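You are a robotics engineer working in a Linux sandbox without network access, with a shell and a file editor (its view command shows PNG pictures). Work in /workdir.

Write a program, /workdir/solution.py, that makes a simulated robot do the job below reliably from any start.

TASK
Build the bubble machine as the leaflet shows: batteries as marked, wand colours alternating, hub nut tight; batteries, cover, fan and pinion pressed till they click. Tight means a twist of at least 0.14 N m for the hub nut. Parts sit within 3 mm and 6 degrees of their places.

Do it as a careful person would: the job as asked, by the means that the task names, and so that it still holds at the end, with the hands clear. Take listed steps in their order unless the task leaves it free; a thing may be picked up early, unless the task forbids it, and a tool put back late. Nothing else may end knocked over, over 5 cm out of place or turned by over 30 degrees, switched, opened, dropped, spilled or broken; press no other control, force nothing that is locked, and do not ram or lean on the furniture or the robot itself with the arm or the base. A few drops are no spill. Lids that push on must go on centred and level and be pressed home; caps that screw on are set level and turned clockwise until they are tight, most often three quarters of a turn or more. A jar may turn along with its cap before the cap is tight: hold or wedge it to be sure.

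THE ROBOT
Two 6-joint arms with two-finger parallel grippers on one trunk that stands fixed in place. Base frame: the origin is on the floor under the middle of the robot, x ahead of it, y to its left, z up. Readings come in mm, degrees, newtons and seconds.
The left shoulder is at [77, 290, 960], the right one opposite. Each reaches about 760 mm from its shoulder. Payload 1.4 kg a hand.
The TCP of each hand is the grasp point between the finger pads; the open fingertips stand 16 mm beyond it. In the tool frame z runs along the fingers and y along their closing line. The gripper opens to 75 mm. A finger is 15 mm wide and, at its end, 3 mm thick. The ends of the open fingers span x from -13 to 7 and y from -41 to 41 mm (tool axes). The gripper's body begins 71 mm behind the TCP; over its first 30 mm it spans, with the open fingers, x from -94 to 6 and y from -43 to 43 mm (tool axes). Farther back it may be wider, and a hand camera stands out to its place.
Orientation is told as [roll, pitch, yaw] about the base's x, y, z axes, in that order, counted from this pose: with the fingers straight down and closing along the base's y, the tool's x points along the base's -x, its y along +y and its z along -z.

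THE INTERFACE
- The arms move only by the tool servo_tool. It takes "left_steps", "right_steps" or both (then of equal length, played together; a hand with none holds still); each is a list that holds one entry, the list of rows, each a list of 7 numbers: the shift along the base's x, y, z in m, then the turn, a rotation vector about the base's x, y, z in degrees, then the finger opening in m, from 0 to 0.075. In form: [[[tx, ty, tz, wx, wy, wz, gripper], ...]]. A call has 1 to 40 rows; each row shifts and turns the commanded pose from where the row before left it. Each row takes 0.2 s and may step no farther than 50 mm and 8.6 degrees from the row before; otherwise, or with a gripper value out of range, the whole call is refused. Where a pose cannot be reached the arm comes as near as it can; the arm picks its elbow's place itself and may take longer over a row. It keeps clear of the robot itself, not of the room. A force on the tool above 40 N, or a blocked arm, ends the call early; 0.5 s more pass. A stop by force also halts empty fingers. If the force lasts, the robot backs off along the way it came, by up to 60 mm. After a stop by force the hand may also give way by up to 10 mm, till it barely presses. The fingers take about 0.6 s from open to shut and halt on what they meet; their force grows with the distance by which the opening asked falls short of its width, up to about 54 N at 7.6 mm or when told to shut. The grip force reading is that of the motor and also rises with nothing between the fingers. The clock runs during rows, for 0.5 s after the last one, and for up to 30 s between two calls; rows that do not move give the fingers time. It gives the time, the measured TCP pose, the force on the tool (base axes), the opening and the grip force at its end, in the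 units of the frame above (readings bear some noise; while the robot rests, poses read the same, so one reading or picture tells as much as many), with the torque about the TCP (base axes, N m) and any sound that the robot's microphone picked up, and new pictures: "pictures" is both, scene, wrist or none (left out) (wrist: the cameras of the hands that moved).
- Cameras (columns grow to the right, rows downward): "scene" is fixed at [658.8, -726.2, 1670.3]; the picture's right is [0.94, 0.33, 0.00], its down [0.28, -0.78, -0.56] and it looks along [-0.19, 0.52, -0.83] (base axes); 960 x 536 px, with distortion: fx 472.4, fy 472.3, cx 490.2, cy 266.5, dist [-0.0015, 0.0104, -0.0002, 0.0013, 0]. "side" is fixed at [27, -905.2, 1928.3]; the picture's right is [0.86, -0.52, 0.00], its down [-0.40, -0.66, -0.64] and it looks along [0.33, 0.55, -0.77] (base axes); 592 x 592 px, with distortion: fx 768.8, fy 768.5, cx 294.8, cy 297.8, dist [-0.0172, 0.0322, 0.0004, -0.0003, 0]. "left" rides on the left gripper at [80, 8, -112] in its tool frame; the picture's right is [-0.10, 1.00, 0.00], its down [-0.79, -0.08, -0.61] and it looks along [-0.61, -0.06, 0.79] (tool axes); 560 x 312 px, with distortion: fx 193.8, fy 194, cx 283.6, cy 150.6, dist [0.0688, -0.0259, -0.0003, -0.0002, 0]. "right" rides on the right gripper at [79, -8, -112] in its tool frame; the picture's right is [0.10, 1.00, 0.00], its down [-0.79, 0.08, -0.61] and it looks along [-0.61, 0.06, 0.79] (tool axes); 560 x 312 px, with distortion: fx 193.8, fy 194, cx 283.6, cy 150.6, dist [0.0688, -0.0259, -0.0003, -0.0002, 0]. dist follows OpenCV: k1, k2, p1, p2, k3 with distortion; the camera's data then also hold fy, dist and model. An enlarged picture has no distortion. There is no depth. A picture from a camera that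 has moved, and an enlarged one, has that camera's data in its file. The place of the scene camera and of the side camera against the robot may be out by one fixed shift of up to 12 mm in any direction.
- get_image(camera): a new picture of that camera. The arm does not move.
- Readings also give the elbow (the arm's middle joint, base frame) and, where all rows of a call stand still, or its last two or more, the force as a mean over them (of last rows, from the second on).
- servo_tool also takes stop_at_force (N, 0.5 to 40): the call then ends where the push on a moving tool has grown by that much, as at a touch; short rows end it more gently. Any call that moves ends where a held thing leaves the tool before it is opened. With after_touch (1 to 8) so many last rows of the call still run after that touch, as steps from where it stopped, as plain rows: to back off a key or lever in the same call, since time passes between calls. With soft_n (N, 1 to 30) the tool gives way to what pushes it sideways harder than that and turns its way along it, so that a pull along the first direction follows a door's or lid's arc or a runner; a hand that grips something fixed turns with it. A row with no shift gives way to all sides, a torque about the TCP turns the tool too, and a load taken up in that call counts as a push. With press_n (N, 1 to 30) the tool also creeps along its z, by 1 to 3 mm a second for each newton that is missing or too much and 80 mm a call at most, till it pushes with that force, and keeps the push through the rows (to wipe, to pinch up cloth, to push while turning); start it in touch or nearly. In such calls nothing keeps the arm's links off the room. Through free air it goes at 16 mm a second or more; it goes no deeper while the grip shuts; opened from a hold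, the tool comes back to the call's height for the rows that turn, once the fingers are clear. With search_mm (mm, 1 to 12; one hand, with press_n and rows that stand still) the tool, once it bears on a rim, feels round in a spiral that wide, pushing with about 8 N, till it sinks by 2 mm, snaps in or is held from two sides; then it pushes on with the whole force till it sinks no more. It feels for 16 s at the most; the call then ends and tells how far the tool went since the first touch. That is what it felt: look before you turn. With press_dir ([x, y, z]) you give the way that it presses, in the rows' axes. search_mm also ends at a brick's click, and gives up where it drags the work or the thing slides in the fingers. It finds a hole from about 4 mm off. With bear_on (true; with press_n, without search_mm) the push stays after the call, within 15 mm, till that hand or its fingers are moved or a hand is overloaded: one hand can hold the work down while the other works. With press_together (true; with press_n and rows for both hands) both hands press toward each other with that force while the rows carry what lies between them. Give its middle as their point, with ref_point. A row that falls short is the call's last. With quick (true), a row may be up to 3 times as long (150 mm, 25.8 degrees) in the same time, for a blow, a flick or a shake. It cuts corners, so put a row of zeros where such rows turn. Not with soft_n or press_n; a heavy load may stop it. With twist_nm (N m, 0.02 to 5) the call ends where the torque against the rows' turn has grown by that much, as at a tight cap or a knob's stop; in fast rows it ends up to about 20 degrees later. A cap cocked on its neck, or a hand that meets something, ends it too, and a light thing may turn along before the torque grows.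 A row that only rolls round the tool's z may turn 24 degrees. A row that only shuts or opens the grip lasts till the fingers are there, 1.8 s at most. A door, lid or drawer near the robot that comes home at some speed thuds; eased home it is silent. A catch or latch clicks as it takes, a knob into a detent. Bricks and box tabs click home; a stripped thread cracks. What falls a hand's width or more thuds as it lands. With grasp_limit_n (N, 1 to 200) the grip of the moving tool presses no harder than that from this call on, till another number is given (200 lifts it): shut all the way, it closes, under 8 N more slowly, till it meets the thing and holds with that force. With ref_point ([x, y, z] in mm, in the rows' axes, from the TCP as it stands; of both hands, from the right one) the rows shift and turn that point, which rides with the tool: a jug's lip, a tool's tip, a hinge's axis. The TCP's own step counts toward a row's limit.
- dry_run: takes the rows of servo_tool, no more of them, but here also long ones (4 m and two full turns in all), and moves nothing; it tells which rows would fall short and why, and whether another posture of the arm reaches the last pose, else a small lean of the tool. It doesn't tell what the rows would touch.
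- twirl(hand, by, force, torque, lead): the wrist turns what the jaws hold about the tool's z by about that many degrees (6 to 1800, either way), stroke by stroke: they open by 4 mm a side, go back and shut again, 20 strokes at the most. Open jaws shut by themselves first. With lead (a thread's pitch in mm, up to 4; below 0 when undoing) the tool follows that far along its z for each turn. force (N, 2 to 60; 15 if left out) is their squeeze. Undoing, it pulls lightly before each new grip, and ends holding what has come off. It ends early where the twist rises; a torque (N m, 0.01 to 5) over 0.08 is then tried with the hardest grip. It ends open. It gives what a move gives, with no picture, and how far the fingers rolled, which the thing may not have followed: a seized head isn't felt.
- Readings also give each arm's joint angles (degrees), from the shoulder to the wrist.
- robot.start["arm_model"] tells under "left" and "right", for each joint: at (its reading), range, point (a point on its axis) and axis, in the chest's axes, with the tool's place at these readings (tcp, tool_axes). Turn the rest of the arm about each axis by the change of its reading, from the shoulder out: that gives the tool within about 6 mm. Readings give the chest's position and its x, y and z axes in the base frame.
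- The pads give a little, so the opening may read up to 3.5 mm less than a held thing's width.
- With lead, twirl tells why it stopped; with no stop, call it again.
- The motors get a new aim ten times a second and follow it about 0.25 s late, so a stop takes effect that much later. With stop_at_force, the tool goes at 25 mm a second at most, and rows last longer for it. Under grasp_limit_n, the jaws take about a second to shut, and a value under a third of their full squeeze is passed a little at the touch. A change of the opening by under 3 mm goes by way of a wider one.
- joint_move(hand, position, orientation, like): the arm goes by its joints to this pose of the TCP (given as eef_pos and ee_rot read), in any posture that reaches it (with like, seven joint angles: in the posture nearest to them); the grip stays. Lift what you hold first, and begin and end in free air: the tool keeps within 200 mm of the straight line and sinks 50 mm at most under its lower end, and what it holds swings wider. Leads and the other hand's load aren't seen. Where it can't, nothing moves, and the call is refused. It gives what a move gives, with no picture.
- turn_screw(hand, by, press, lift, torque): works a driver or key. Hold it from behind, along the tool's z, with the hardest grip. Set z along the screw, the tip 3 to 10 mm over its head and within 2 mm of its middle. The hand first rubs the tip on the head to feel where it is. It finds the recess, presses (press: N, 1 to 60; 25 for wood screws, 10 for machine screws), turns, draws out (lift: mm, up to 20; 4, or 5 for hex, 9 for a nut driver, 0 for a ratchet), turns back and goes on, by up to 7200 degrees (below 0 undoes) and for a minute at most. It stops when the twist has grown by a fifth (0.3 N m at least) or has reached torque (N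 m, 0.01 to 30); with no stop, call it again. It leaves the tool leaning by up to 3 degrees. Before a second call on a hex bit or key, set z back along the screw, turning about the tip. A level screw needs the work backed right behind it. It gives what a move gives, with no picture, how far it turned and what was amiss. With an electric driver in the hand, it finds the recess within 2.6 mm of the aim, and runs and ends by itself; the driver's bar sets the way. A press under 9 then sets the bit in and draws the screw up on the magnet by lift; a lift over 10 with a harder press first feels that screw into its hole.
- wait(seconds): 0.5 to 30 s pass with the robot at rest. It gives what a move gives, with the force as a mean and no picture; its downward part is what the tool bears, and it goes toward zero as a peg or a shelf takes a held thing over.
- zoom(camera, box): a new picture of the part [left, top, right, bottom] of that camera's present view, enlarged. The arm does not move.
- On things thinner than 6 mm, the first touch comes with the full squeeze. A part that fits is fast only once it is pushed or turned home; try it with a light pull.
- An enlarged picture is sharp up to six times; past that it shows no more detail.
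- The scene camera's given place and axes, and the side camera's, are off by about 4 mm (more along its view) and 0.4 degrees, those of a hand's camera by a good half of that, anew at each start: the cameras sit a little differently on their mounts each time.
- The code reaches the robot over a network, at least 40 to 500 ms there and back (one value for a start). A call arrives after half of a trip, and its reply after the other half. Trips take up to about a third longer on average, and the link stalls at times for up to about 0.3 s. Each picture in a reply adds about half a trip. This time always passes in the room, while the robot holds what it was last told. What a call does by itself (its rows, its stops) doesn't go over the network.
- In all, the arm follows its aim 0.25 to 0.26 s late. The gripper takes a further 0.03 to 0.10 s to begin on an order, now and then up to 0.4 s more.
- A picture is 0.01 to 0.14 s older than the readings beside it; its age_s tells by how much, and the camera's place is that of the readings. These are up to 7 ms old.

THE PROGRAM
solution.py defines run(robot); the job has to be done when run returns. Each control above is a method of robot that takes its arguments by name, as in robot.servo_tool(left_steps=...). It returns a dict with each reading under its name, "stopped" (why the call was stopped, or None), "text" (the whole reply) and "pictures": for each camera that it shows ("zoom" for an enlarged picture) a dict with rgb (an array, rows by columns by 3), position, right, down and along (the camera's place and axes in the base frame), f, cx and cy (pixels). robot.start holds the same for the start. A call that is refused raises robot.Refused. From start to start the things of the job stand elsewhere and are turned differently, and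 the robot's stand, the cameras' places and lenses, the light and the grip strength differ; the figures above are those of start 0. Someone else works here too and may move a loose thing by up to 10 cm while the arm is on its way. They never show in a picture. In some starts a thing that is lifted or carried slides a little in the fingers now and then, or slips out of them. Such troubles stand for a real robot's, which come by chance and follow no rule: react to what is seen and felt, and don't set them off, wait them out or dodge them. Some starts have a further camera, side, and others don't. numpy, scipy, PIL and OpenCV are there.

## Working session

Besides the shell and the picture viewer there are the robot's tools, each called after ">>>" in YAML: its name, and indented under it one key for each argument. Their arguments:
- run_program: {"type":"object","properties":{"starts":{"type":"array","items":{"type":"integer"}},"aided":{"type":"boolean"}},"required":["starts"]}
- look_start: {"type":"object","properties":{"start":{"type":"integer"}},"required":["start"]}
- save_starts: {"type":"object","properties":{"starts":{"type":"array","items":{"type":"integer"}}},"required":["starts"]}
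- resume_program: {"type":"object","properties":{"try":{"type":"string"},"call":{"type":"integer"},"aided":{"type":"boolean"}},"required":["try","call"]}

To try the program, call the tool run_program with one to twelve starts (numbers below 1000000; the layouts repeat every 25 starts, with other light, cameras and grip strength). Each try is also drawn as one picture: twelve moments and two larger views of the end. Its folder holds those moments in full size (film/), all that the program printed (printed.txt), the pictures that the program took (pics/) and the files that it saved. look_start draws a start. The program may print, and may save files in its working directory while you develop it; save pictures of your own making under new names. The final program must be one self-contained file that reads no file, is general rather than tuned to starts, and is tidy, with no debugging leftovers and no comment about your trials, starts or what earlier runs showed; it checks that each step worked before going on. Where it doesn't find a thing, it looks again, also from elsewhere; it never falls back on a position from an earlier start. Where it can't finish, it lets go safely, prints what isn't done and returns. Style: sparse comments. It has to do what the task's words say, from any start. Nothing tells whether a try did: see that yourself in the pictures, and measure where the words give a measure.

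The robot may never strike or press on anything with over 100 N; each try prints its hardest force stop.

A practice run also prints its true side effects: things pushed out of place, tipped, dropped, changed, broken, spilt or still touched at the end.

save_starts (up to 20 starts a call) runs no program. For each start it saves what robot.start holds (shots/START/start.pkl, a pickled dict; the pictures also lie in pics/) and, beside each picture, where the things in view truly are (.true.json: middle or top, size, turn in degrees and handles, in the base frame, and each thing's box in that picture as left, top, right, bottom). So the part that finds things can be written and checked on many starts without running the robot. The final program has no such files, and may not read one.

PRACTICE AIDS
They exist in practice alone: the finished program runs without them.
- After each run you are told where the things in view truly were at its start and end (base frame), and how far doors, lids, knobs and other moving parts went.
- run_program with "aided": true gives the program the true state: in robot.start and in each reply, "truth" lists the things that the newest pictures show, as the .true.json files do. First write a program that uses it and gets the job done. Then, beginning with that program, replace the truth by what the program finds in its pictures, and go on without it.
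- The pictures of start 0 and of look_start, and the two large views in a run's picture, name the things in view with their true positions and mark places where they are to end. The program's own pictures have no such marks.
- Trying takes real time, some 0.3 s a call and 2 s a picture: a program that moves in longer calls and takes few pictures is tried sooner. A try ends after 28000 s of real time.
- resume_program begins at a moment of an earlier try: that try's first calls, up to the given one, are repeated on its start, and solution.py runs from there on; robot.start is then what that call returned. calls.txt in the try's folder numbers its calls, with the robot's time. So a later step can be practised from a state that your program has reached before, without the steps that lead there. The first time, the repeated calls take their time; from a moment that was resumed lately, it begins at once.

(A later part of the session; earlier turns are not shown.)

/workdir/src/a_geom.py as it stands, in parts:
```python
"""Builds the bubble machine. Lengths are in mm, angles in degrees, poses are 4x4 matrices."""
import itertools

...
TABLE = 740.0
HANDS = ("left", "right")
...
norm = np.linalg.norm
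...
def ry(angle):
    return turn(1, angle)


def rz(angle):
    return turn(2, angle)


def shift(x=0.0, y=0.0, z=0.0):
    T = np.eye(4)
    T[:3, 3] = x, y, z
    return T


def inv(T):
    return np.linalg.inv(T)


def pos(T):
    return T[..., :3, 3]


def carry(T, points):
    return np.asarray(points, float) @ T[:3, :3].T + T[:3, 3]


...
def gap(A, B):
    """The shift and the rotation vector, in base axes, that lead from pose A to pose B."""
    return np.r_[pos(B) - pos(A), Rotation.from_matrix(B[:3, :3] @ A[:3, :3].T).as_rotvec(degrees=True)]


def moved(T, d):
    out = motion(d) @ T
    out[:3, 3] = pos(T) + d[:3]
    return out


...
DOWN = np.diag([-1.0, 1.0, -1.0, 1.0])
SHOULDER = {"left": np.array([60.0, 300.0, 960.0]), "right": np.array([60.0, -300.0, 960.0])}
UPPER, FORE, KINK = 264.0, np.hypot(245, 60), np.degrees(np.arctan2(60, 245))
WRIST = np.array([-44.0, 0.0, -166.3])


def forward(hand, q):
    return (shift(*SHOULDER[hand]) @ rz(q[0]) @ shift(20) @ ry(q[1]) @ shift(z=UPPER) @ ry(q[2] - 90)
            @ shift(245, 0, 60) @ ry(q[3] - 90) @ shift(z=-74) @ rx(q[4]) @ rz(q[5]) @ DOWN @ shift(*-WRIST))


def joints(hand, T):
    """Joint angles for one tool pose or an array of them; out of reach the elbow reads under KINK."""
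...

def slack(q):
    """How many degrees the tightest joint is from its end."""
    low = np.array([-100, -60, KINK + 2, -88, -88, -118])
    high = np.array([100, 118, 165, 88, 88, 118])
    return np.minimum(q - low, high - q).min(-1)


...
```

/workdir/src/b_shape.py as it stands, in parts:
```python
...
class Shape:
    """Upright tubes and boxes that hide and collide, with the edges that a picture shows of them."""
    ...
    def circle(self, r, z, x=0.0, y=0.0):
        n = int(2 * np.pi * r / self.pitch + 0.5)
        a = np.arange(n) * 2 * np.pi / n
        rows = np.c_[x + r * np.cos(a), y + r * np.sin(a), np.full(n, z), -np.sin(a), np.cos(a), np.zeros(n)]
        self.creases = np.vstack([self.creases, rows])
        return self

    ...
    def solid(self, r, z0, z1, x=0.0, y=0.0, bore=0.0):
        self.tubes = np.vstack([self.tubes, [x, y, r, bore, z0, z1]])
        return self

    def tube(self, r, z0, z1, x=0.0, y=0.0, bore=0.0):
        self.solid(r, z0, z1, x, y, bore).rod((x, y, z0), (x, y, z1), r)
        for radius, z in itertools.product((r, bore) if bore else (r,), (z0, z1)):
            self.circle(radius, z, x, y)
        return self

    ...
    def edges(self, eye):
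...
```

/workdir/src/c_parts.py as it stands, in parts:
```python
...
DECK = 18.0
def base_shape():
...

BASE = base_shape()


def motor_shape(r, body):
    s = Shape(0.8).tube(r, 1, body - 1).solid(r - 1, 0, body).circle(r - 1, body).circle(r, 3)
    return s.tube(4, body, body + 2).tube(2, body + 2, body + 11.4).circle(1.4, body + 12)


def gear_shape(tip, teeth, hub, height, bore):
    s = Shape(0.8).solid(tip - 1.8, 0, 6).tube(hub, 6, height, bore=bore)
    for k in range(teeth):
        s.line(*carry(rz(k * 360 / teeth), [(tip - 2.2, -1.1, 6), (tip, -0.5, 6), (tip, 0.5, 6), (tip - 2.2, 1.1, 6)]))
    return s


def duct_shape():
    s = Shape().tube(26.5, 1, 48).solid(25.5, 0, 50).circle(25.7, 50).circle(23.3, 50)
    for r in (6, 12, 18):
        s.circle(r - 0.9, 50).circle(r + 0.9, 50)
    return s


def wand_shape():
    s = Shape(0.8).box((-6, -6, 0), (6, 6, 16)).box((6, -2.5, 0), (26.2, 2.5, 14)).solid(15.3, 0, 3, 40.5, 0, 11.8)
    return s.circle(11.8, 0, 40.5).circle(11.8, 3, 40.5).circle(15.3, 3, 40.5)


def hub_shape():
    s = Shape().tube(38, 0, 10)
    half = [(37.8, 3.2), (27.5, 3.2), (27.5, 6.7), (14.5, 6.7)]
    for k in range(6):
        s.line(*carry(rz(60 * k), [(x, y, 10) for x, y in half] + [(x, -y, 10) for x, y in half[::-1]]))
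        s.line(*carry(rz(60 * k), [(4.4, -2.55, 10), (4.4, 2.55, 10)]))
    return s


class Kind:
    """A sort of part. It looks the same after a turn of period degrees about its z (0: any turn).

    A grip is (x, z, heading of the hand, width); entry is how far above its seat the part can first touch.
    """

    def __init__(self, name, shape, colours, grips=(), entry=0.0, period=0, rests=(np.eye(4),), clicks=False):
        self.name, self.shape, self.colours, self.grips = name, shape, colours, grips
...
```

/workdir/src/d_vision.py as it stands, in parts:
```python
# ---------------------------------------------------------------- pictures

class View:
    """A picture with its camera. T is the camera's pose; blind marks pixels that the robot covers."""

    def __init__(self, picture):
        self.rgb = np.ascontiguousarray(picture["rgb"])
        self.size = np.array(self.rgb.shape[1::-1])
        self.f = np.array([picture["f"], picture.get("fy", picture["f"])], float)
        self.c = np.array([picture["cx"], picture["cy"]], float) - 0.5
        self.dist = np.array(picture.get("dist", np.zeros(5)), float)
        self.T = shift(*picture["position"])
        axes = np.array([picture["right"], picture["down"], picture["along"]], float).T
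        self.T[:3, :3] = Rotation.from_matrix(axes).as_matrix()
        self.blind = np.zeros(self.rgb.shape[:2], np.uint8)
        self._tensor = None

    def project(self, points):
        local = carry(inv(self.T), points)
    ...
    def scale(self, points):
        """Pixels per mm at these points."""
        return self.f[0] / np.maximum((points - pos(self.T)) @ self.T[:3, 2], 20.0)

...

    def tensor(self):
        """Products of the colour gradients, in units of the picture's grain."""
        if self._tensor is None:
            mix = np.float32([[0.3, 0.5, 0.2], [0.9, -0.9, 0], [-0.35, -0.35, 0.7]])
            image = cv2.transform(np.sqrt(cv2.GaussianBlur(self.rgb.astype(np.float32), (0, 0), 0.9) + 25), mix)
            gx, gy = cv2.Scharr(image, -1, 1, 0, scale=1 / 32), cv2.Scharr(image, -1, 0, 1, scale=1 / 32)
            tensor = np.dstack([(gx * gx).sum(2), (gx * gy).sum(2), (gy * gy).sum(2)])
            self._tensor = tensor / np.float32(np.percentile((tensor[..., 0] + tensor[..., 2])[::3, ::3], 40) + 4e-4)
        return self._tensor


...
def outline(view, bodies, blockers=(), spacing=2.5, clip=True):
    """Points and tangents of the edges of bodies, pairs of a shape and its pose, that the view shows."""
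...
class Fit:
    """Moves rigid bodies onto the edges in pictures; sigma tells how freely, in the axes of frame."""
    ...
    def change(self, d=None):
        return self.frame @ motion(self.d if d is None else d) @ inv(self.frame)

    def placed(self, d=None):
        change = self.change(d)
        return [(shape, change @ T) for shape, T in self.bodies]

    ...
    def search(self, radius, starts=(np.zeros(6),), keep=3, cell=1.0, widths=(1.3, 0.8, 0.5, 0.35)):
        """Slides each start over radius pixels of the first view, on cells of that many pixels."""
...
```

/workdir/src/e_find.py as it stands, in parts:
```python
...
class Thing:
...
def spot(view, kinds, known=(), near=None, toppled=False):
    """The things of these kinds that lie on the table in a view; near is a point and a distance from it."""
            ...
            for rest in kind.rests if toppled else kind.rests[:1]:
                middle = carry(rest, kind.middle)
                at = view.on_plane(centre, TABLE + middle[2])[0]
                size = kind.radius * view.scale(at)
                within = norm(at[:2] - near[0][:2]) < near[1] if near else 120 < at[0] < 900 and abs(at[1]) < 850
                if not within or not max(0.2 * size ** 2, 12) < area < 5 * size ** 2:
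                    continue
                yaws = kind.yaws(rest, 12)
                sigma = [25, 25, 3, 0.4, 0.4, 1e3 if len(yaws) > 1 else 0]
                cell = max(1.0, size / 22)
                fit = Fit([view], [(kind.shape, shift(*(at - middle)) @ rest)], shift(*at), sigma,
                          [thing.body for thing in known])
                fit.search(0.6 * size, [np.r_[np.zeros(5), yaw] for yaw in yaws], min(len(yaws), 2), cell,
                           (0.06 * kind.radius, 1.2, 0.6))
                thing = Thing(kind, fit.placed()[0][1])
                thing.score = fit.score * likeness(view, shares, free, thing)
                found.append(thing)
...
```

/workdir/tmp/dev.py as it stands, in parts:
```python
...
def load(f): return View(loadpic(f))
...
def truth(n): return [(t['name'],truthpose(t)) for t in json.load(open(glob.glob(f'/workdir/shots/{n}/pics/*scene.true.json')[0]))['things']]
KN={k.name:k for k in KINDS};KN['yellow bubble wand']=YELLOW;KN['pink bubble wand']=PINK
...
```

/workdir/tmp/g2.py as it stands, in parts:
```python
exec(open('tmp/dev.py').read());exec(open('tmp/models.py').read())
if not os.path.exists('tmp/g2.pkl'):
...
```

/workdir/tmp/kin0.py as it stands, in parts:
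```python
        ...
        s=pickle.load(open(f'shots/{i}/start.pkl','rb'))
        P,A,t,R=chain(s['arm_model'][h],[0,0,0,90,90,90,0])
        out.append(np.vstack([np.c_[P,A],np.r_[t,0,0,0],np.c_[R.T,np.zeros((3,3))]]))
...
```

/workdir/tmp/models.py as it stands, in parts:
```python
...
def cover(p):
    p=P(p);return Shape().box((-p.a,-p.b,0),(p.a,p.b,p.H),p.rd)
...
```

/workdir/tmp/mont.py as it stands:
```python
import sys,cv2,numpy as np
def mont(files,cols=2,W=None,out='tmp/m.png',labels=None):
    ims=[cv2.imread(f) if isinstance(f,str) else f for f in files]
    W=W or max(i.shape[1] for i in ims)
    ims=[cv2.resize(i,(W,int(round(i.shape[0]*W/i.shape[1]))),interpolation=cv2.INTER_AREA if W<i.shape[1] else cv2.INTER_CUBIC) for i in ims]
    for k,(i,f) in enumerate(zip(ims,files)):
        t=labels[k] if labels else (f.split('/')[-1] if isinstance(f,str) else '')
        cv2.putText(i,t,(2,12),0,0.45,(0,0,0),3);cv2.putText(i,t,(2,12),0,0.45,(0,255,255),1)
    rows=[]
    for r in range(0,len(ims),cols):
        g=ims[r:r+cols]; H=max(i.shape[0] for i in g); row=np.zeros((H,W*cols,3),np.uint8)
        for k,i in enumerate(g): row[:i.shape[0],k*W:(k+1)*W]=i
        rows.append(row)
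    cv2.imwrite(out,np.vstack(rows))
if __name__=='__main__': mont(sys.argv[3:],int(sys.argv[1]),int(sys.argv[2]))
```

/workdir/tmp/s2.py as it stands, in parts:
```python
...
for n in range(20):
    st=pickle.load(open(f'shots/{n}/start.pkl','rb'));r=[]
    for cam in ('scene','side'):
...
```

View /workdir/tmp/m.png

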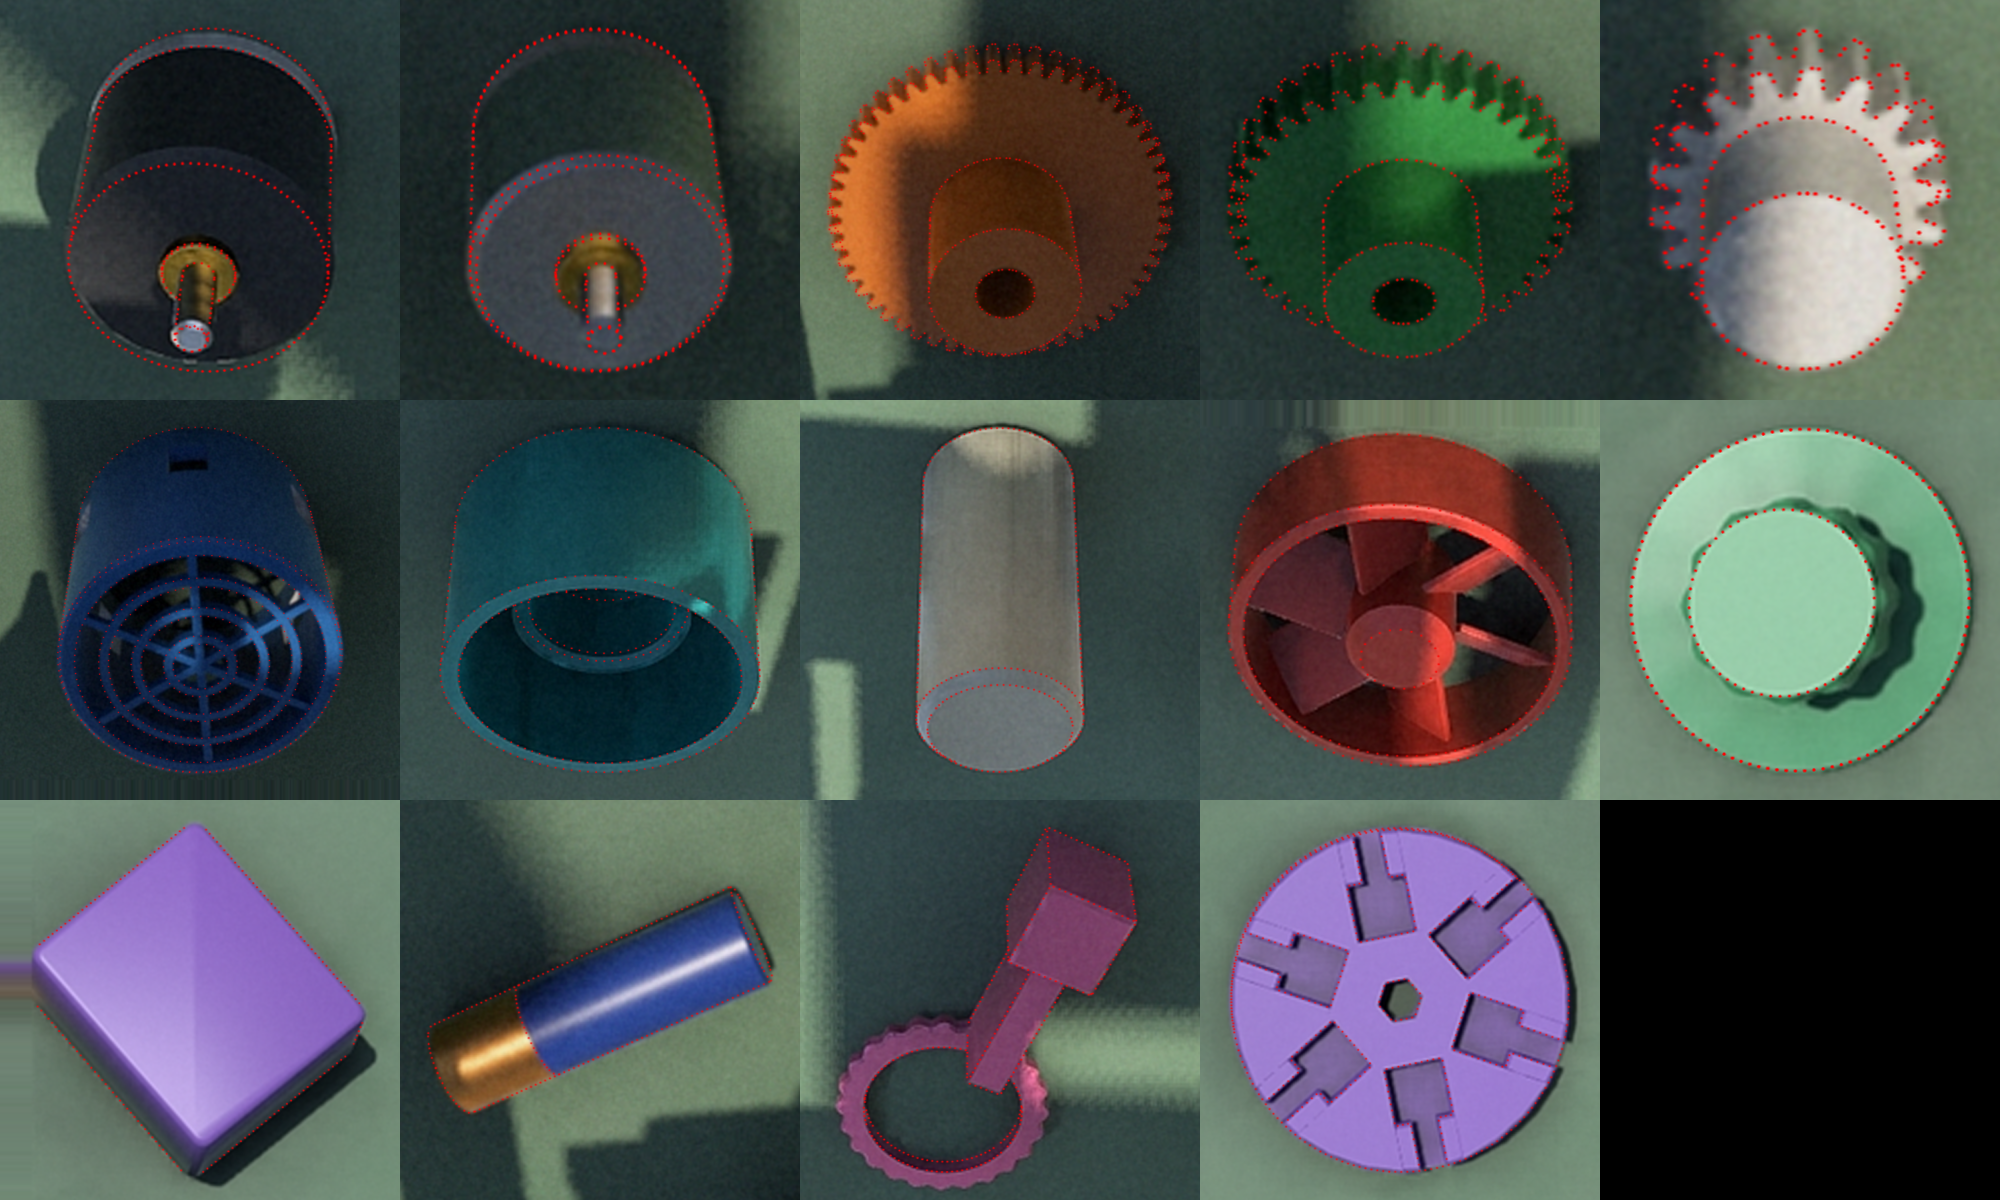

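```bash
cd /workdir; python3 - <<'E'
s=open('src/c_parts.py').read()
a=s.index('BASE = base_shape()')
new='''def motor_shape(r, body):
    s = Shape(0.8).tube(r, 0.6, 2.5).tube(r - 0.3, 2.5, body - 0.7).solid(r - 1, 0, body).circle(r - 1, body)
    return s.tube(4, body, body + 2).tube(1.6, body + 2, body + 11.6).circle(1.3, body + 12)


def gear_shapes(teeth, hub, height, bore):
    pitch = teeth / 2
    detail = Shape(0.5).solid(pitch - 0.7, 0, 6).tube(hub, 6, height, bore=bore)
    tooth = [(pitch - 1.2, -1.03), (pitch + 0.85, -0.62), (pitch + 0.85, 0.62), (pitch - 1.2, 1.03)]
    for k in range(teeth):
        detail.line(*carry(rz(k * 360 / teeth), [(x, y, 6) for x, y in tooth]))
    return Shape().tube(pitch + 0.2, 0, 6).tube(hub, 6, height, bore=bore), detail


def duct_shape():
    s = Shape().tube(26.5, 1.2, 49.2).solid(25.5, 0, 50).circle(26, 50).circle(23.3, 50)
    for r in (6, 12, 18):
        s.circle(r - 0.9, 50).circle(r + 0.9, 50)
    return s


def wand_shapes():
    shapes = [Shape(0.8).box((-6, -6, 1), (6, 6, 16)).box((6, -2.5, 1), (26.4, 2.5, 15)).solid(15, 1, 3.5, 41, 0, 12)
              .circle(12, 1, 41).circle(12, 3.5, 41) for _ in range(2)]
    return shapes[0].circle(15.3, 3.5, 41), shapes[1]


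def hub_shape():
    s = Shape().tube(38.5, 0, 10)
    half = [(37.8, 3.2), (27.6, 3.2), (27.6, 6.7), (14.5, 6.7)]
    for k in range(6):
        s.line(*carry(rz(60 * k), [(x, y, 10) for x, y in half] + [(x, -y, 10) for x, y in half[::-1]]))
        s.line(*carry(rz(60 * k), [(4.4, -2.55, 10), (4.4, 2.55, 10)]))
    return s


def finger_shape():
    s = Shape(0.6)
    corners = [(7, 17.17, -36), (7, 9.58, -18), (7, 6.97, -11.65), (6.5, 2.55, 15), (6, 0.1, 16), (-4.3, 0, 16),
               (-16.9, 0, 2), (-50, 1.95, -36.8)]
    for side in (-1, 1):
        s.line(*[(x, side * (37.5 + y), z) for x, y, z in corners])
    return s


Grip = collections.namedtuple("Grip", "tool width room cost")


def grips(width, heights, x=0.0, across=0.0, leans=(-35, 60), room=5.0, cost=0.0):
    """Tool poses on an upright part, with the fingertips down to these heights; the first is the best."""
    found = []
    for height, yaw, lean in itertools.product(heights, (across, across + 180), range(leans[0], leans[1] + 1, 5)):
        T = tool((x, 0, 0), yaw, lean) @ shift(*-PAD)
        T = shift(z=height - carry(T, TIP)[:, 2].min()) @ T
        found.append(Grip(T, width, room, cost + 0.25 * abs(height - heights[0])))
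    return found


class Kind:
    """A sort of part. It looks the same after a turn of period degrees about its z (0: after any turn).

    Shapes are the outline from afar and from near; entry is how far above its seat it can first touch.
    """

    def __init__(self, name, shapes, colours, holds=(), entry=0.0, period=0, rests=(np.eye(4),), clicks=False, teeth=0):
        self.shape, self.detail = shapes if isinstance(shapes, tuple) else (shapes, shapes)
        self.name, self.colours, self.entry, self.period = name, colours, entry, period
        self.rests, self.clicks, self.teeth = rests, clicks, teeth
        self.grips = [grip._replace(tool=inv(rests[0]) @ grip.tool) for grip in holds]
        self.turns = rz(np.arange(0, 360, period or 10))
        self.points = self.shape.edges(np.array([300.0, 200.0, 100.0]))[0][::3]
        self.middle = (self.points.min(0) + self.points.max(0)) / 2
        self.radius = norm(self.points - self.middle, axis=1).max()

    def yaws(self, rest, step):
        """The headings in which a part that rests so looks different."""
        return np.arange(0, 360 if abs(rest[2, 2]) < 0.99 else max(self.period, 1), step)


def lying(r):
    return shift(z=r) @ ry(90)


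FINGERS = finger_shape()
WAND_GRIPS = grips(5, (6.5, 8.5), 17) + grips(12, (7.5, 9), cost=0.5) + grips(32.4, (7.5, 9), 10.2, 90, cost=1.5)
BASE = Kind("base", base_shape(), ["plain"], period=360, rests=[shift(z=DECK)])
BATTERY = Kind("battery", Shape(0.8).tube(7.1, -24.2, 24.2).circle(7.1, 9.6).tube(2.3, 24.7, 25.8),
               ["navy", "copper", "orange"], grips(14, (2.5, 3.5)), 15, rests=[lying(7)], clicks=True)
COVER = Kind("cover", Shape().box((-32.4, -26.9, 0), (32.4, 26.9, 25), 3.2), ["purple"],
             grips(54, (9,)) + grips(65, (9,), across=90, cost=0.5), 16, 180, clicks=True)
GEAR_MOTOR = Kind("gear motor", motor_shape(14, 24), ["plain"], grips(28, (11.5, 14, 17)), 9)
FAN_MOTOR = Kind("fan motor", motor_shape(12, 22), ["plain"], grips(24, (11.5, 14)), 9)
PINION = Kind("pinion", gear_shapes(18, 6.5, 16, 0), ["plain"], grips(13, (8, 10)), 10, clicks=True, teeth=18)
FAN = Kind("fan", Shape().tube(22, 0.3, 12, bore=20.1).solid(20, 0, 10).circle(5, 14), ["red"], grips(44, (3, 5)), 10,
           clicks=True)
CUP = Kind("wick holder", Shape().tube(24, 1.3, 30, bore=21.3).solid(22, 0, 3).tube(13.65, 3, 14.8, bore=11.55),
           ["teal"], grips(48, (14, 20)), 6)
DUCT = Kind("fan duct", duct_shape(), ["blue"], grips(53, (30, 38)), 38)
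LARGE_GEAR = Kind("large gear", gear_shapes(52, 11, 26, 4.3), ["orange", "copper"], grips(22, (11, 15)), 58, teeth=52)
SMALL_GEAR = Kind("small gear", gear_shapes(34, 8, 18, 3.15), ["green"], grips(16, (8.5, 11)), 20, teeth=34)
WICK = Kind("foam wick", Shape(0.8).tube(11, 1.5, 44.5).solid(9.5, 0, 46).circle(9.5, 46), ["plain"],
            grips(22, (31, 35)), 12)
HUB = Kind("wand hub", hub_shape(), ["purple"], grips(29, (6,), across=90, leans=(20, 55), room=4), 32, 60)
PINK = Kind("pink wand", wand_shapes(), ["pink"], WAND_GRIPS, 6, 360)
YELLOW = Kind("yellow wand", wand_shapes(), ["yellow"], WAND_GRIPS, 6, 360)
NUT = Kind("hub nut", Shape().tube(25, 0, 2).solid(14, 2, 17).circle(13.5, 18), ["green"], grips(29, (7, 9)), 12)
KINDS = [BATTERY, COVER, GEAR_MOTOR, FAN_MOTOR, PINION, FAN, CUP, DUCT, LARGE_GEAR, SMALL_GEAR, WICK, HUB, PINK,
         YELLOW, NUT]

# The leaflet's order, with each part's pose on the base.
STEPS = [(BATTERY, shift(13, 128, 7.6) @ rz(-90) @ ry(90)), (BATTERY, shift(-13, 128, 7.6) @ rz(-90) @ ry(90)),
         (COVER, shift(0, 128) @ rz(90)), (GEAR_MOTOR, shift(49.45, 25.2)), (FAN_MOTOR, shift(0, -62)),
         (PINION, shift(49.45, 25.2, 26)), (FAN, shift(0, -62, 24)), (CUP, shift(0, 62)), (DUCT, shift(0, -62)),
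         (LARGE_GEAR, shift(z=26)), (SMALL_GEAR, shift(43, 0, 26)), (WICK, shift(0, 62, 3)),
         (HUB, shift(z=52) @ rz(90)),
         *[((PINK, YELLOW)[k % 2], rz(90 + 60 * k) @ shift(21, 0, 56)) for k in (5, 4, 0, 3, 1, 2)],
         (NUT, shift(z=72))]
'''
open('src/c_parts.py','w').write(s[:a]+new)
s=open('src/a_geom.py').read()
s=s.replace('import itertools','import collections\nimport itertools')
s+='''

PAD = np.array([0.5, 0.0, 10.0])
TIP = np.array([[7.0, 0.0, 16.0], [-4.3, 0.0, 16.0]])


def finger_section(z):
    """The front edge's x and the thickness of a finger at this z of the tool."""
    return (np.interp(z, (-52, -36.8, 2, 16), (-94, -50, -16.9, -4.3)),
            np.interp(z, (-65, -36, -18, -11.6, 16), (28, 17.2, 9.6, 7, 2.6)))


def hand_cloud():
    """Points on the shut hand, each with the side toward which it opens."""
    rows = []
    for z in 16 - 87 * np.linspace(0, 1, 20) ** 1.5:
        front, thick = finger_section(z)
        step = min(2.3 + (16 - z) / 8, 7)
        section = list(itertools.product(np.linspace(front, 7, int((7 - front) / step) + 2), (0, thick)))
        section += [(7, y) for y in np.arange(step, thick, step)]
        rows += [(x, side * y, z, side) for x, y in section for side in (-1, 1)]
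    for low, high in (((-94, -48, -101), (6, 48, -71)), ((75, -20, -134), (99, 20, -108)),
                      ((-16, -12, -127), (75, 12, -117)), ((-12, -30, -250), (-10, 30, -101))):
        grid = itertools.product(*(np.linspace(a, b, (b - a) // 8 + 2) for a, b in zip(low, high)))
        rows += [(x, y, z, 0) for x, y, z in grid if x == high[0] or abs(y) == high[1] or z == high[2]]
    return np.array(rows)


HAND = hand_cloud()
HAND_MARGIN = np.clip(1 + norm(HAND[:, :3] - PAD, axis=1) / 25, 0, 4)


def hand_points(opening):
    return HAND[:, :3] + np.outer(HAND[:, 3], (0, opening / 2, 0))
'''
s=s.replace('''def slack(q):
    """How many degrees the tightest joint is from its end."""
    low = np.array([-100, -60, KINK + 2, -88, -88, -118])
    high = np.array([100, 118, 165, 88, 88, 118])
    return np.minimum(q - low, high - q).min(-1)
''','''def slack(q):
    """How many degrees the tightest joint is from its end."""
    return np.minimum(q - LOWEST, HIGHEST - q).min(-1)
''').replace('WRIST = np.array([-44.0, 0.0, -166.3])','''WRIST = np.array([-44.0, 0.0, -166.3])
LOWEST = np.array([-100, -60, KINK + 3, -89, -89, -119])
HIGHEST = np.array([100, 118, 165, 89, 89, 119])''')
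open('src/a_geom.py','w').write(s)
s=open('src/e_find.py').read()
s=s.replace('sigma = [25, 25, 3, 0.4, 0.4, 1e3 if len(yaws) > 1 else 0]','sigma = [25, 25, view.doubt, 0.3, 0.3, 1e3 if len(yaws) > 1 else 0]')
open('src/e_find.py','w').write(s)
s=open('src/d_vision.py').read()
s=s.replace('''"""A picture with its camera. T is the camera's pose; blind marks pixels that the robot covers."""''','''"""A picture with its camera's pose T, whose height is in doubt by some mm; blind marks the robot's pixels."""''').replace("        self._tensor = None\n\n    def project","        self.doubt = 0.0\n        self._tensor = None\n\n    def project")
open('src/d_vision.py','w').write('\n\n'+s.lstrip())
import pickle
st=pickle.load(open('shots/0/start.pkl','rb'))
print([(j['at'],j['range']) for j in st['arm_model']['right']['joints']] if 'joints' in st['arm_model']['right'] else st['arm_model']['right'])
E
cat > src/f_arm.py <<'E'


# ---------------------------------------------------------------- an arm

class Setback(Exception):
    """A step went wrong and may be tried again."""


class Arm:
    """Drives one arm by its joints, making up for friction, and learns where its tool truly is."""

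    STIFFNESS = np.array([1.5, 1.5, 1.5, 0.21, 0.21, 0.21])  # N m per degree
    PLAY = 0.14  # backlash of the first joint, either way

    def __init__(self, robot, hand):
        self.robot, self.hand = robot, hand
        self.motors = joints(hand, self.read_pose(robot.start))
        self.q, self.aim = self.motors.copy(), self.motors.copy()
        self.trail = np.array([[-0.2, -0.55, -0.8, -0.5, -0.3, -0.25], [0.2, 0.9, 0.4, 0.6, 0.3, 0.25]])
        # Six joint offsets, a shift of the whole arm and the wrist's sag.
        self.flaws = np.zeros(10)
        self.doubt = np.diag(np.array([0.5, 0.5, 0.5, 4, 3, 4, 25, 25, 10, 0.7]) ** 2)
        self.told_mount = inv(forward(hand, self.motors)) @ View(robot.start["pictures"][hand]).T
        self.mount = self.told_mount
        self.opening = 75.0
        self.load = None
        self.note(robot.start)

    def read_pose(self, reply):
        T = shift(*reply[self.hand + "_eef_pos"])
        T[:3, :3] = Rotation.from_euler("xyz", reply[self.hand + "_ee_rot"], degrees=True).as_matrix()
        return T @ DOWN

    def note(self, reply):
        self.note_pose(self.read_pose(reply))
        self.width = reply[self.hand + "_width"]
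        self.force = np.array(reply.get(self.hand + "_mean force", reply[self.hand + "_ft_force"]), float)
        self.moment = np.array(reply[self.hand + "_moment"], float)

    def note_pose(self, T):
        self.motors = joints(self.hand, T)
        self.q = np.r_[np.clip(self.q[0], self.motors[0] - self.PLAY, self.motors[0] + self.PLAY), self.motors[1:]]

    def offsets(self, q, flaws):
        return flaws[:6] + np.multiply.outer(np.sin(np.radians(q[..., 1:4].sum(-1))), (0, 0, 0, flaws[9], 0, 0))

    def pose(self, q=None, flaws=None):
        q, flaws = self.q if q is None else q, self.flaws if flaws is None else flaws
        return shift(*flaws[6:9]) @ forward(self.hand, q + self.offsets(q, flaws))

    def solve(self, T):
        q = joints(self.hand, shift(*-self.flaws[6:9]) @ T)
        return q - self.offsets(q - self.flaws[:6], self.flaws)

    def jacobian(self, q, point):
        T = self.pose(q) @ shift(*point)
        return np.array([gap(T, self.pose(q + 0.01 * e) @ shift(*point)) for e in np.eye(6)]).T / 0.01

    def learn(self, T, covariance):
        """Corrects the flaws by a measured pose of the tool."""
        now = self.pose()
        slopes = np.array([gap(now, self.pose(flaws=self.flaws + 0.01 * e)) for e in np.eye(10)]).T / 0.01
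        noise = covariance + np.diag([1.2, 1.2, 1.2, 0.25, 0.25, 0.2]) ** 2
        gain = self.doubt @ slopes.T @ inv(slopes @ self.doubt @ slopes.T + noise)
        self.flaws = self.flaws + gain @ gap(now, T)
        self.doubt = self.doubt - gain @ slopes @ self.doubt

    def within_reach(self, T):
        """The pose itself or, where the arm cannot take it, one nearer and steeper at the same height."""
        for _ in range(60):
            q = self.solve(T)
            swing = rz(q[0])[:3, :3]
            if q[2] < LOWEST[2] + 3:
                T = moved(T, np.r_[-4 * swing[:, 0], 0, 0, 0])
            elif q[3] > HIGHEST[3] - 1.5:
                T = moved(T, np.r_[0, 0, 0, 1.5 * swing[:, 1]])
            else:
                break
        return T

    def drive(self, aims, rest=0, **options):
        """Plays these joint aims, then rest rows; returns what the robot said."""
        rows, said = [], ""
        for aim in aims:
            aim = np.clip(aim, LOWEST, HIGHEST)
            step = gap(forward(self.hand, self.aim), forward(self.hand, aim))
            n = int(max(norm(step[:3]) / 48, norm(step[3:]) / 8.3)) + 1
            rows += [step / n] * n
            self.aim = aim
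        rows = [[*map(float, row[:3] / 1000), *map(float, row[3:]), float(self.opening) / 1000]
                for row in rows + [np.zeros(6)] * rest]
        for first in range(0, len(rows), 40):
            reply = self.robot.servo_tool(**{self.hand + "_steps": [rows[first:first + 40]]}, **options)
            self.note(reply)
            said += reply["text"]
            if reply["stopped"]:
                self.aim = self.motors.copy()
                raise Setback(reply["stopped"])
        return said

    def follow(self, path, push=None, rest=0):
        """Moves through joint angles, each led by its friction; push adds torques at the end."""
        aims, way, before = [], np.zeros(6), self.q
        for k, q in enumerate(path):
            way = np.clip(way + (q - before) / 0.04, -1, 1)
            lead = self.trail.mean(0) + way * ((self.trail[1] - self.trail[0]) / 2 + self.PLAY * np.eye(6)[0])
            aims.append(q + lead + (0 if push is None else push / self.STIFFNESS * (k + 1) / len(path)))
            before = q
        said = self.drive(aims, rest)
        if push is None and norm(self.force) < 2.5:
            for j in np.flatnonzero(abs(way) == 1):
                self.trail[int(way[j] > 0), j] += 0.6 * (self.aim[j] - self.motors[j] - self.trail[int(way[j] > 0), j])
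        return said

    def line(self, start, end, pace):
        step = gap(start, end)
        n = int(max(norm(step[:3]) / pace, norm(step[3:]) / 5)) + 1
        return [self.solve(self.within_reach(moved(start, step * (k + 1) / n))) for k in range(n)]

    def go(self, T, point=PAD, pace=12.0, force=None, rest=1):
        """Moves straight. The wrist sticks over small angles, so there the big joints alone place the point."""
        path = np.array(self.line(self.pose(), T, pace))
        wanted = carry(self.pose(path[-1]), point)
        goal = np.where(abs(path[-1] - self.q) < (0, 0, 0, 0.45, 0.45, 0.45), self.q, path[-1])
        slopes = self.jacobian(goal, point)[:3]
        goal[:3] += np.linalg.solve(slopes[:, :3], wanted - carry(self.pose(goal), point))
        path += np.outer(np.arange(1, len(path) + 1) / len(path), goal - path[-1])
        return self.follow(path, None if force is None else np.degrees(slopes.T @ force) / 1000, rest)

    def grip(self, opening, **options):
        self.opening = float(np.clip(opening, 0, 75))
        self.drive([], 2, **options)

    def look(self, points=None, border=6.0):
        """A picture from the hand's camera, enlarged round these points if any."""
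        if points is None:
            picture = self.robot.get_image(camera=self.hand)["pictures"][self.hand]
        else:
            wide = View(self.robot.start["pictures"][self.hand])
            wide.T = self.pose() @ self.mount
            picture = self.robot.zoom(camera=self.hand, box=wide.box(points, border))["pictures"]["zoom"]
        view = View(picture)
        self.note_pose(view.T @ inv(self.told_mount))
        view.T, view.doubt = self.mount, 2.5
        levels = (16.5, 2, -11.6, -18, -36, -52, -71)
        for side, pair in itertools.product((-1, 1), zip(levels, levels[1:])):
            view.cover([(x, side * (self.width / 2 + y), z) for z in pair
                        for x in (finger_section(z)[0], 7) for y in (0.7, finger_section(z)[1] + 0.5)])
        view.cover(list(itertools.product((-94, 7), (-62, 62), (-68, -110))))
        view.T = self.pose() @ self.mount
        return view

    def find_fingers(self):
        """Measures where the camera sits on the hand, from the open fingers' outline."""
        views = [self.look(carry(self.pose(), [(0, side * 42, 16), (0, side * 42, -25)])) for side in (-1, 1)]
        views.insert(0, self.look())
        for view in views:
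            view.T, view.blind[:] = self.told_mount, 0
        fit = Fit(views, [(FINGERS, np.eye(4))], self.told_mount, [2, 2, 3, 0.2, 0.2, 0.2])
        fit.search(14, [np.array([0, 0, z, 0, 0, 0]) for z in range(-9, 10, 3)])
        if fit.score > 0.4:
            self.mount = inv(fit.change()) @ self.told_mount
        return fit.score > 0.4
E
python3 - <<'E'
s=open('/workdir/src/d_vision.py').read()
s=s.replace('''    def tensor(self):''','''    def cover(self, corners):
        cv2.fillConvexPoly(self.blind, cv2.convexHull(np.round(self.project(corners)).astype(np.int32)), 1)

    def box(self, points, border):
        """The part of the picture to enlarge so as to show these points with a border in mm."""
        pixels = np.clip(self.project(points), 0, self.size)
        low, high = pixels.min(0), pixels.max(0)
        share = ((high - low + 2 * border * self.scale(points).mean()) / self.size).max()
        size = self.size * np.clip(share, 1 / 6, 0.95)
        corner = np.clip((low + high - size) / 2, 0, self.size - size)
        return [int(n) for n in np.round(np.r_[corner, corner + size])]

    def tensor(self):''')
open('/workdir/src/d_vision.py','w').write(s)
E
cat > src/g_plan.py <<'E'


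# ---------------------------------------------------------------- planning grasps

def clearance(points, things):
    """Each point's distance from the table and from these things."""
    room = points[:, 2] - TABLE
    for thing in things:
        near = norm(points - thing.middle, axis=1) < thing.kind.radius + 25
        if near.any():
            room[near] = np.minimum(room[near], thing.kind.shape.distance(carry(inv(thing.T), points[near])))
    return room


class Station:
    """A pose of a part, with the cost of each way in which each arm can hold it there and lift it by rise."""

    def __init__(self, kind, T, arms, things, rise=15.0, seat=False):
        self.kind, self.T, self.things, self.seat = kind, T, things, seat
        self.tools = T @ kind.turns[:, None] @ np.array([grip.tool for grip in kind.grips])
        steep = (self.tools[..., 2, 2] < -0.45) & (abs(self.tools[..., 2, 1]) < 0.36)
        tools = self.tools[steep]
        lean = np.degrees(np.arcsin(-tools[:, 2, 0]))
        self.costs = {}
        self.checked = np.zeros(steep.shape, bool)
        for arm in arms:
            q = arm.solve(tools)
            spare = np.minimum(slack(q), slack(arm.solve(shift(z=rise) @ tools)))
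            cost = ((lean - 10) / 22) ** 2 + (q[:, 5] / 80) ** 2 + 25 * tools[:, 2, 1] ** 2 + 10 / np.maximum(spare, 1)
            self.costs[arm] = np.full(steep.shape, np.inf)
            self.costs[arm][steep] = np.where(spare > 2.5, cost, np.inf)

    def check(self, arm, index):
        """Makes sure that the cheapest turn of a grip leaves the hand clear; tells whether that was known."""
        known = True
        while True:
            turn = self.costs[arm][:, index].argmin()
            if self.checked[turn, index] or np.isinf(self.costs[arm][turn, index]):
                return known
            grip = self.kind.grips[index]
            points = carry(self.tools[turn, index], hand_points(grip.width + (3.5 if self.seat else 2 * grip.room)))
            margins = (clearance(points, self.things) / HAND_MARGIN).min()
            for costs in self.costs.values():
                costs[turn, index] += np.inf if margins < 0.7 else 3 * max(1.8 - margins, 0) ** 2
            self.checked[turn, index], known = True, False

    def tool(self, arm, index):
        return self.tools[self.costs[arm][:, index].argmin(), index]


Move = collections.namedtuple("Move", "arm grip take give station cost")


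def route(kind, stations, arms):
    """The cheapest chain of moves from the first station to the last; empty if there is none."""
    own = np.array([grip.cost for grip in kind.grips]) + 5
    while True:
        best = np.array([[station.costs[arm].min(0) for arm in arms] for station in stations])
        total, came = np.r_[0.0, np.full(len(stations) - 1, np.inf)], {}
        for _ in range(4):
            leaving = total[:, None, None] + best
            arriving = (leaving.min(0) + own + best).reshape(len(stations), -1)
            for b in np.flatnonzero(arriving.min(1) < total):
                side, index = divmod(arriving[b].argmin(), len(own))
                total[b], came[b] = arriving[b].min(), (leaving[:, side, index].argmin(), arms[side], index)
        moves, known, b = [], True, len(stations) - 1
        while b in came:
            a, arm, index = came[b]
            known &= stations[a].check(arm, index) & stations[b].check(arm, index)
            moves.insert(0, Move(arm, kind.grips[index], stations[a].tool(arm, index), stations[b].tool(arm, index),
                                 stations[b], total[b]))
            b = a
        if known:
            return moves


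def free_places(area, things, radius):
    """Roomy places on the table: some that both arms reach and some near each."""
    low, high = area.min(0), area.max(0)
    grid = np.array([(x, y, TABLE + 8) for x in np.arange(low[0], high[0], 12) for y in np.arange(low[1], high[1], 12)
                     if cv2.pointPolygonTest(area, (float(x), float(y)), False) >= 0])
    room = np.min([thing.kind.shape.distance(carry(inv(thing.T), grid)) for thing in things], 0) - radius
    reach = [norm((grid - SHOULDER[hand])[:, :2], axis=1) for hand in HANDS]
    places = []
    for distance in (np.maximum(*reach), np.maximum(*reach), *reach):
        merit = np.minimum(room, 35) - abs(distance - 430) / 5 - 1e3 * (room < 8)
        for place in places:
            merit -= 1e3 * (norm(grid[:, :2] - place, axis=1) < 50)
        if merit.max() > -500:
            places.append(grid[merit.argmax(), :2])
    return places


def plan(thing, seat, arms, things, area):
    """How to bring a thing to its seat: in one move, or by way of the table, where it is gripped anew."""
    kind = thing.kind
    ends = [Station(kind, thing.T, arms, things), Station(kind, seat, arms, things, kind.entry + 14, True)]
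    moves = route(kind, ends, arms)
    if moves and moves[-1].cost < 13:
        return moves
    stops = [Station(kind, shift(*place, TABLE) @ rz(yaw) @ shift(*-carry(rest, kind.middle)[:2]) @ rest, arms, things)
             for place in free_places(area, things, kind.radius) for rest in kind.rests
             if rest is kind.rests[0] or rest[2, :3] @ thing.T[2, :3] > 0.9 for yaw in kind.yaws(rest, 30)]
    return route(kind, [ends[0], *stops, ends[1]], arms)
E
cat > tmp/lay.py <<'E'
exec(open('tmp/dev.py').read())
LAY={}
for n in range(20):
    st=pickle.load(open(f'shots/{n}/start.pkl','rb'));tr=[Thing(KN[k],T) for k,T in truth(n)];Bs=[];ex=[];V=[]
    for cam in ('scene','side'):
        v=View(st['pictures'][cam]);F=Fit([v],[t.body for t in tr],v.T,[8,8,10,.4,.4,.4]).search(12,widths=(4,3,2,1.5));v.T=inv(F.change())@v.T;V.append(v)
    xs=np.array([pos(t.T) for t in tr]);best=None
    for dx in (-50,0,50):
      for v in V:
        B=shift(xs[:,0].min()+170+dx,-120,758);F=Fit([v]+[u for u in V if u is not v],[(BASE.shape,B)],B,[100,100,0,0,0,0]).search(60,widths=(3,2,1.5))
        if best is None or F.score>best.score: best=F
    base=Thing(BASE,best.placed()[0][1])
    for v in V: ex+=spot(v,[COVER,FAN,PINION,NUT],tr+[base])
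    ex=[max([t for t in ex if t.kind is k],key=lambda t:t.score,default=None) for k in (COVER,FAN,PINION,NUT)]
    print(n,pos(base.T)[:2].round(),'%.2f'%best.score,[(t.kind.name,*pos(t.T)[:2].round().tolist(),round(float(t.score),2)) for t in ex if t])
    LAY[n]=(base.T,[(t.kind.name,t.T) for t in tr+ex if t])
pickle.dump(LAY,open('tmp/lay.pkl','wb'))
E
time python3 tmp/lay.py
```

```text
{'at': [-34.53, 4.86, 0.0, 103.97, 70.98, 90.48, -34.35], 'range': [[-148.0, 173.0], [-88.0, 118.0], [0.0, 0.0], [2.0, 175.0], [-88.0, 88.0], [2.0, 178.0], [-118.0, 118.0]], 'point': [[60.0, -300.0, -40.9], [76.5, -311.3, 0.0], [76.5, -311.3, 0.0], [94.9, -324.0, 263.0], [301.9, -466.4, 240.7], [334.6, -489.0, 166.9], [302.0, -466.9, 131.4]], 'axis': [[0.0, 0.0, 1.0], [0.5669, 0.8238, 0.0], [0.0, 0.0, 0.0], [0.5669, 0.8238, 0.0], [0.5669, 0.8238, 0.0], [-0.8238, 0.5669, -0.0032], [-0.0021, -0.0087, -1.0]], 'slides': [False, False, False, False, False, False, False], 'tcp': [257.7, -467.9, 0.5], 'tool_axes': [[-1.0, 0.0032, 0.002], [0.0032, 1.0, -0.0087], [-0.0021, -0.0087, -1.0]]}
0 [510. -79.] 0.40 [('cover', 392.0, 66.0, 0.42), ('fan', 605.0, 304.0, 0.42), ('hub nut', 335.0, -116.0, 0.36)]
1 [460. -81.] 0.47 [('cover', 553.0, 184.0, 0.47), ('fan', 516.0, 277.0, 0.4), ('pinion', 338.0, 276.0, 0.21), ('hub nut', 310.0, -153.0, 0.51)]
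2 [510. -80.] 0.52 [('cover', 349.0, 390.0, 0.56), ('fan', 553.0, 190.0, 0.16), ('pinion', 428.0, 131.0, 0.31), ('hub nut', 444.0, -365.0, 0.38)]
3 [459. -80.] 0.40 [('cover', 275.0, 67.0, 0.37), ('fan', 403.0, 317.0, 0.21), ('pinion', 518.0, 217.0, 0.2), ('hub nut', 449.0, -246.0, 0.31)]
4 [ 460. -231.] 0.42 [('cover', 536.0, 9.0, 0.45), ('fan', 636.0, -114.0, 0.44), ('hub nut', 456.0, -455.0, 0.53)]
5 [ 510. -179.] 0.46 [('cover', 636.0, 35.0, 0.56), ('fan', 341.0, 363.0, 0.35), ('pinion', 370.0, 102.0, 0.26), ('hub nut', 341.0, -616.0, 0.39)]
6 [610. -79.] 0.49 [('cover', 525.0, 451.0, 0.49), ('fan', 464.0, 376.0, 0.34), ('pinion', 676.0, 126.0, 0.21), ('hub nut', 756.0, -120.0, 0.54)]
7 [510. -79.] 0.44 [('cover', 552.0, 193.0, 0.51), ('fan', 489.0, 330.0, 0.39), ('pinion', 647.0, 84.0, 0.17), ('hub nut', 763.0, -361.0, 0.54)]
8 [510. -81.] 0.45 [('cover', 364.0, 217.0, 0.5), ('fan', 565.0, 393.0, 0.45), ('pinion', 320.0, 407.0, 0.24), ('hub nut', 341.0, -535.0, 0.37)]
9 [ 460. -130.] 0.51 [('cover', 411.0, 428.0, 0.47), ('fan', 386.0, 223.0, 0.3), ('pinion', 508.0, 91.0, 0.28), ('hub nut', 616.0, -206.0, 0.51)]
10 [ 460. -180.] 0.41 [('cover', 372.0, 247.0, 0.69), ('fan', 613.0, -87.0, 0.41), ('pinion', 494.0, 307.0, 0.31), ('hub nut', 299.0, -93.0, 0.35)]
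11 [ 459. -131.] 0.31 [('cover', 357.0, 226.0, 0.37), ('fan', 557.0, 199.0, 0.41), ('pinion', 529.0, 360.0, 0.18), ('hub nut', 339.0, -132.0, 0.35)]
12 [510. -79.] 0.44 [('cover', 377.0, 343.0, 0.3), ('fan', 554.0, 272.0, 0.43), ('pinion', 626.0, 301.0, 0.18), ('hub nut', 478.0, -269.0, 0.57)]
13 [510. -81.] 0.44 [('cover', 367.0, 326.0, 0.48), ('fan', 337.0, 78.0, 0.44), ('pinion', 493.0, 299.0, 0.17), ('hub nut', 311.0, -521.0, 0.29)]
14 [ 459. -131.] 0.49 [('cover', 341.0, 83.0, 0.52), ('fan', 591.0, 176.0, 0.45), ('pinion', 452.0, 240.0, 0.29), ('hub nut', 321.0, -74.0, 0.4)]
15 [509. -80.] 0.44 [('cover', 413.0, 390.0, 0.44), ('fan', 588.0, 155.0, 0.34), ('pinion', 673.0, 299.0, 0.18), ('hub nut', 365.0, -127.0, 0.43)]
16 [ 461. -179.] 0.37 [('cover', 508.0, 63.0, 0.46), ('fan', 756.0, 186.0, 0.41), ('hub nut', 407.0, -420.0, 0.64)]
17 [510. -80.] 0.40 [('cover', 347.0, -72.0, 0.57), ('fan', 488.0, 201.0, 0.39), ('pinion', 640.0, 112.0, 0.27), ('hub nut', 337.0, -248.0, 0.33)]
18 [ 510. -130.] 0.48 [('cover', 546.0, 423.0, 0.46), ('fan', 644.0, -104.0, 0.35), ('pinion', 393.0, 351.0, 0.12), ('hub nut', 377.0, -180.0, 0.4)]
19 [ 510. -180.] 0.51 [('cover', 759.0, 96.0, 0.44), ('fan', 343.0, -55.0, 0.44), ('pinion', 693.0, 77.0, 0.25), ('hub nut', 661.0, -155.0, 0.52)]
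real	0m56.345s
user	0m55.896s
sys	0m0.566s
```

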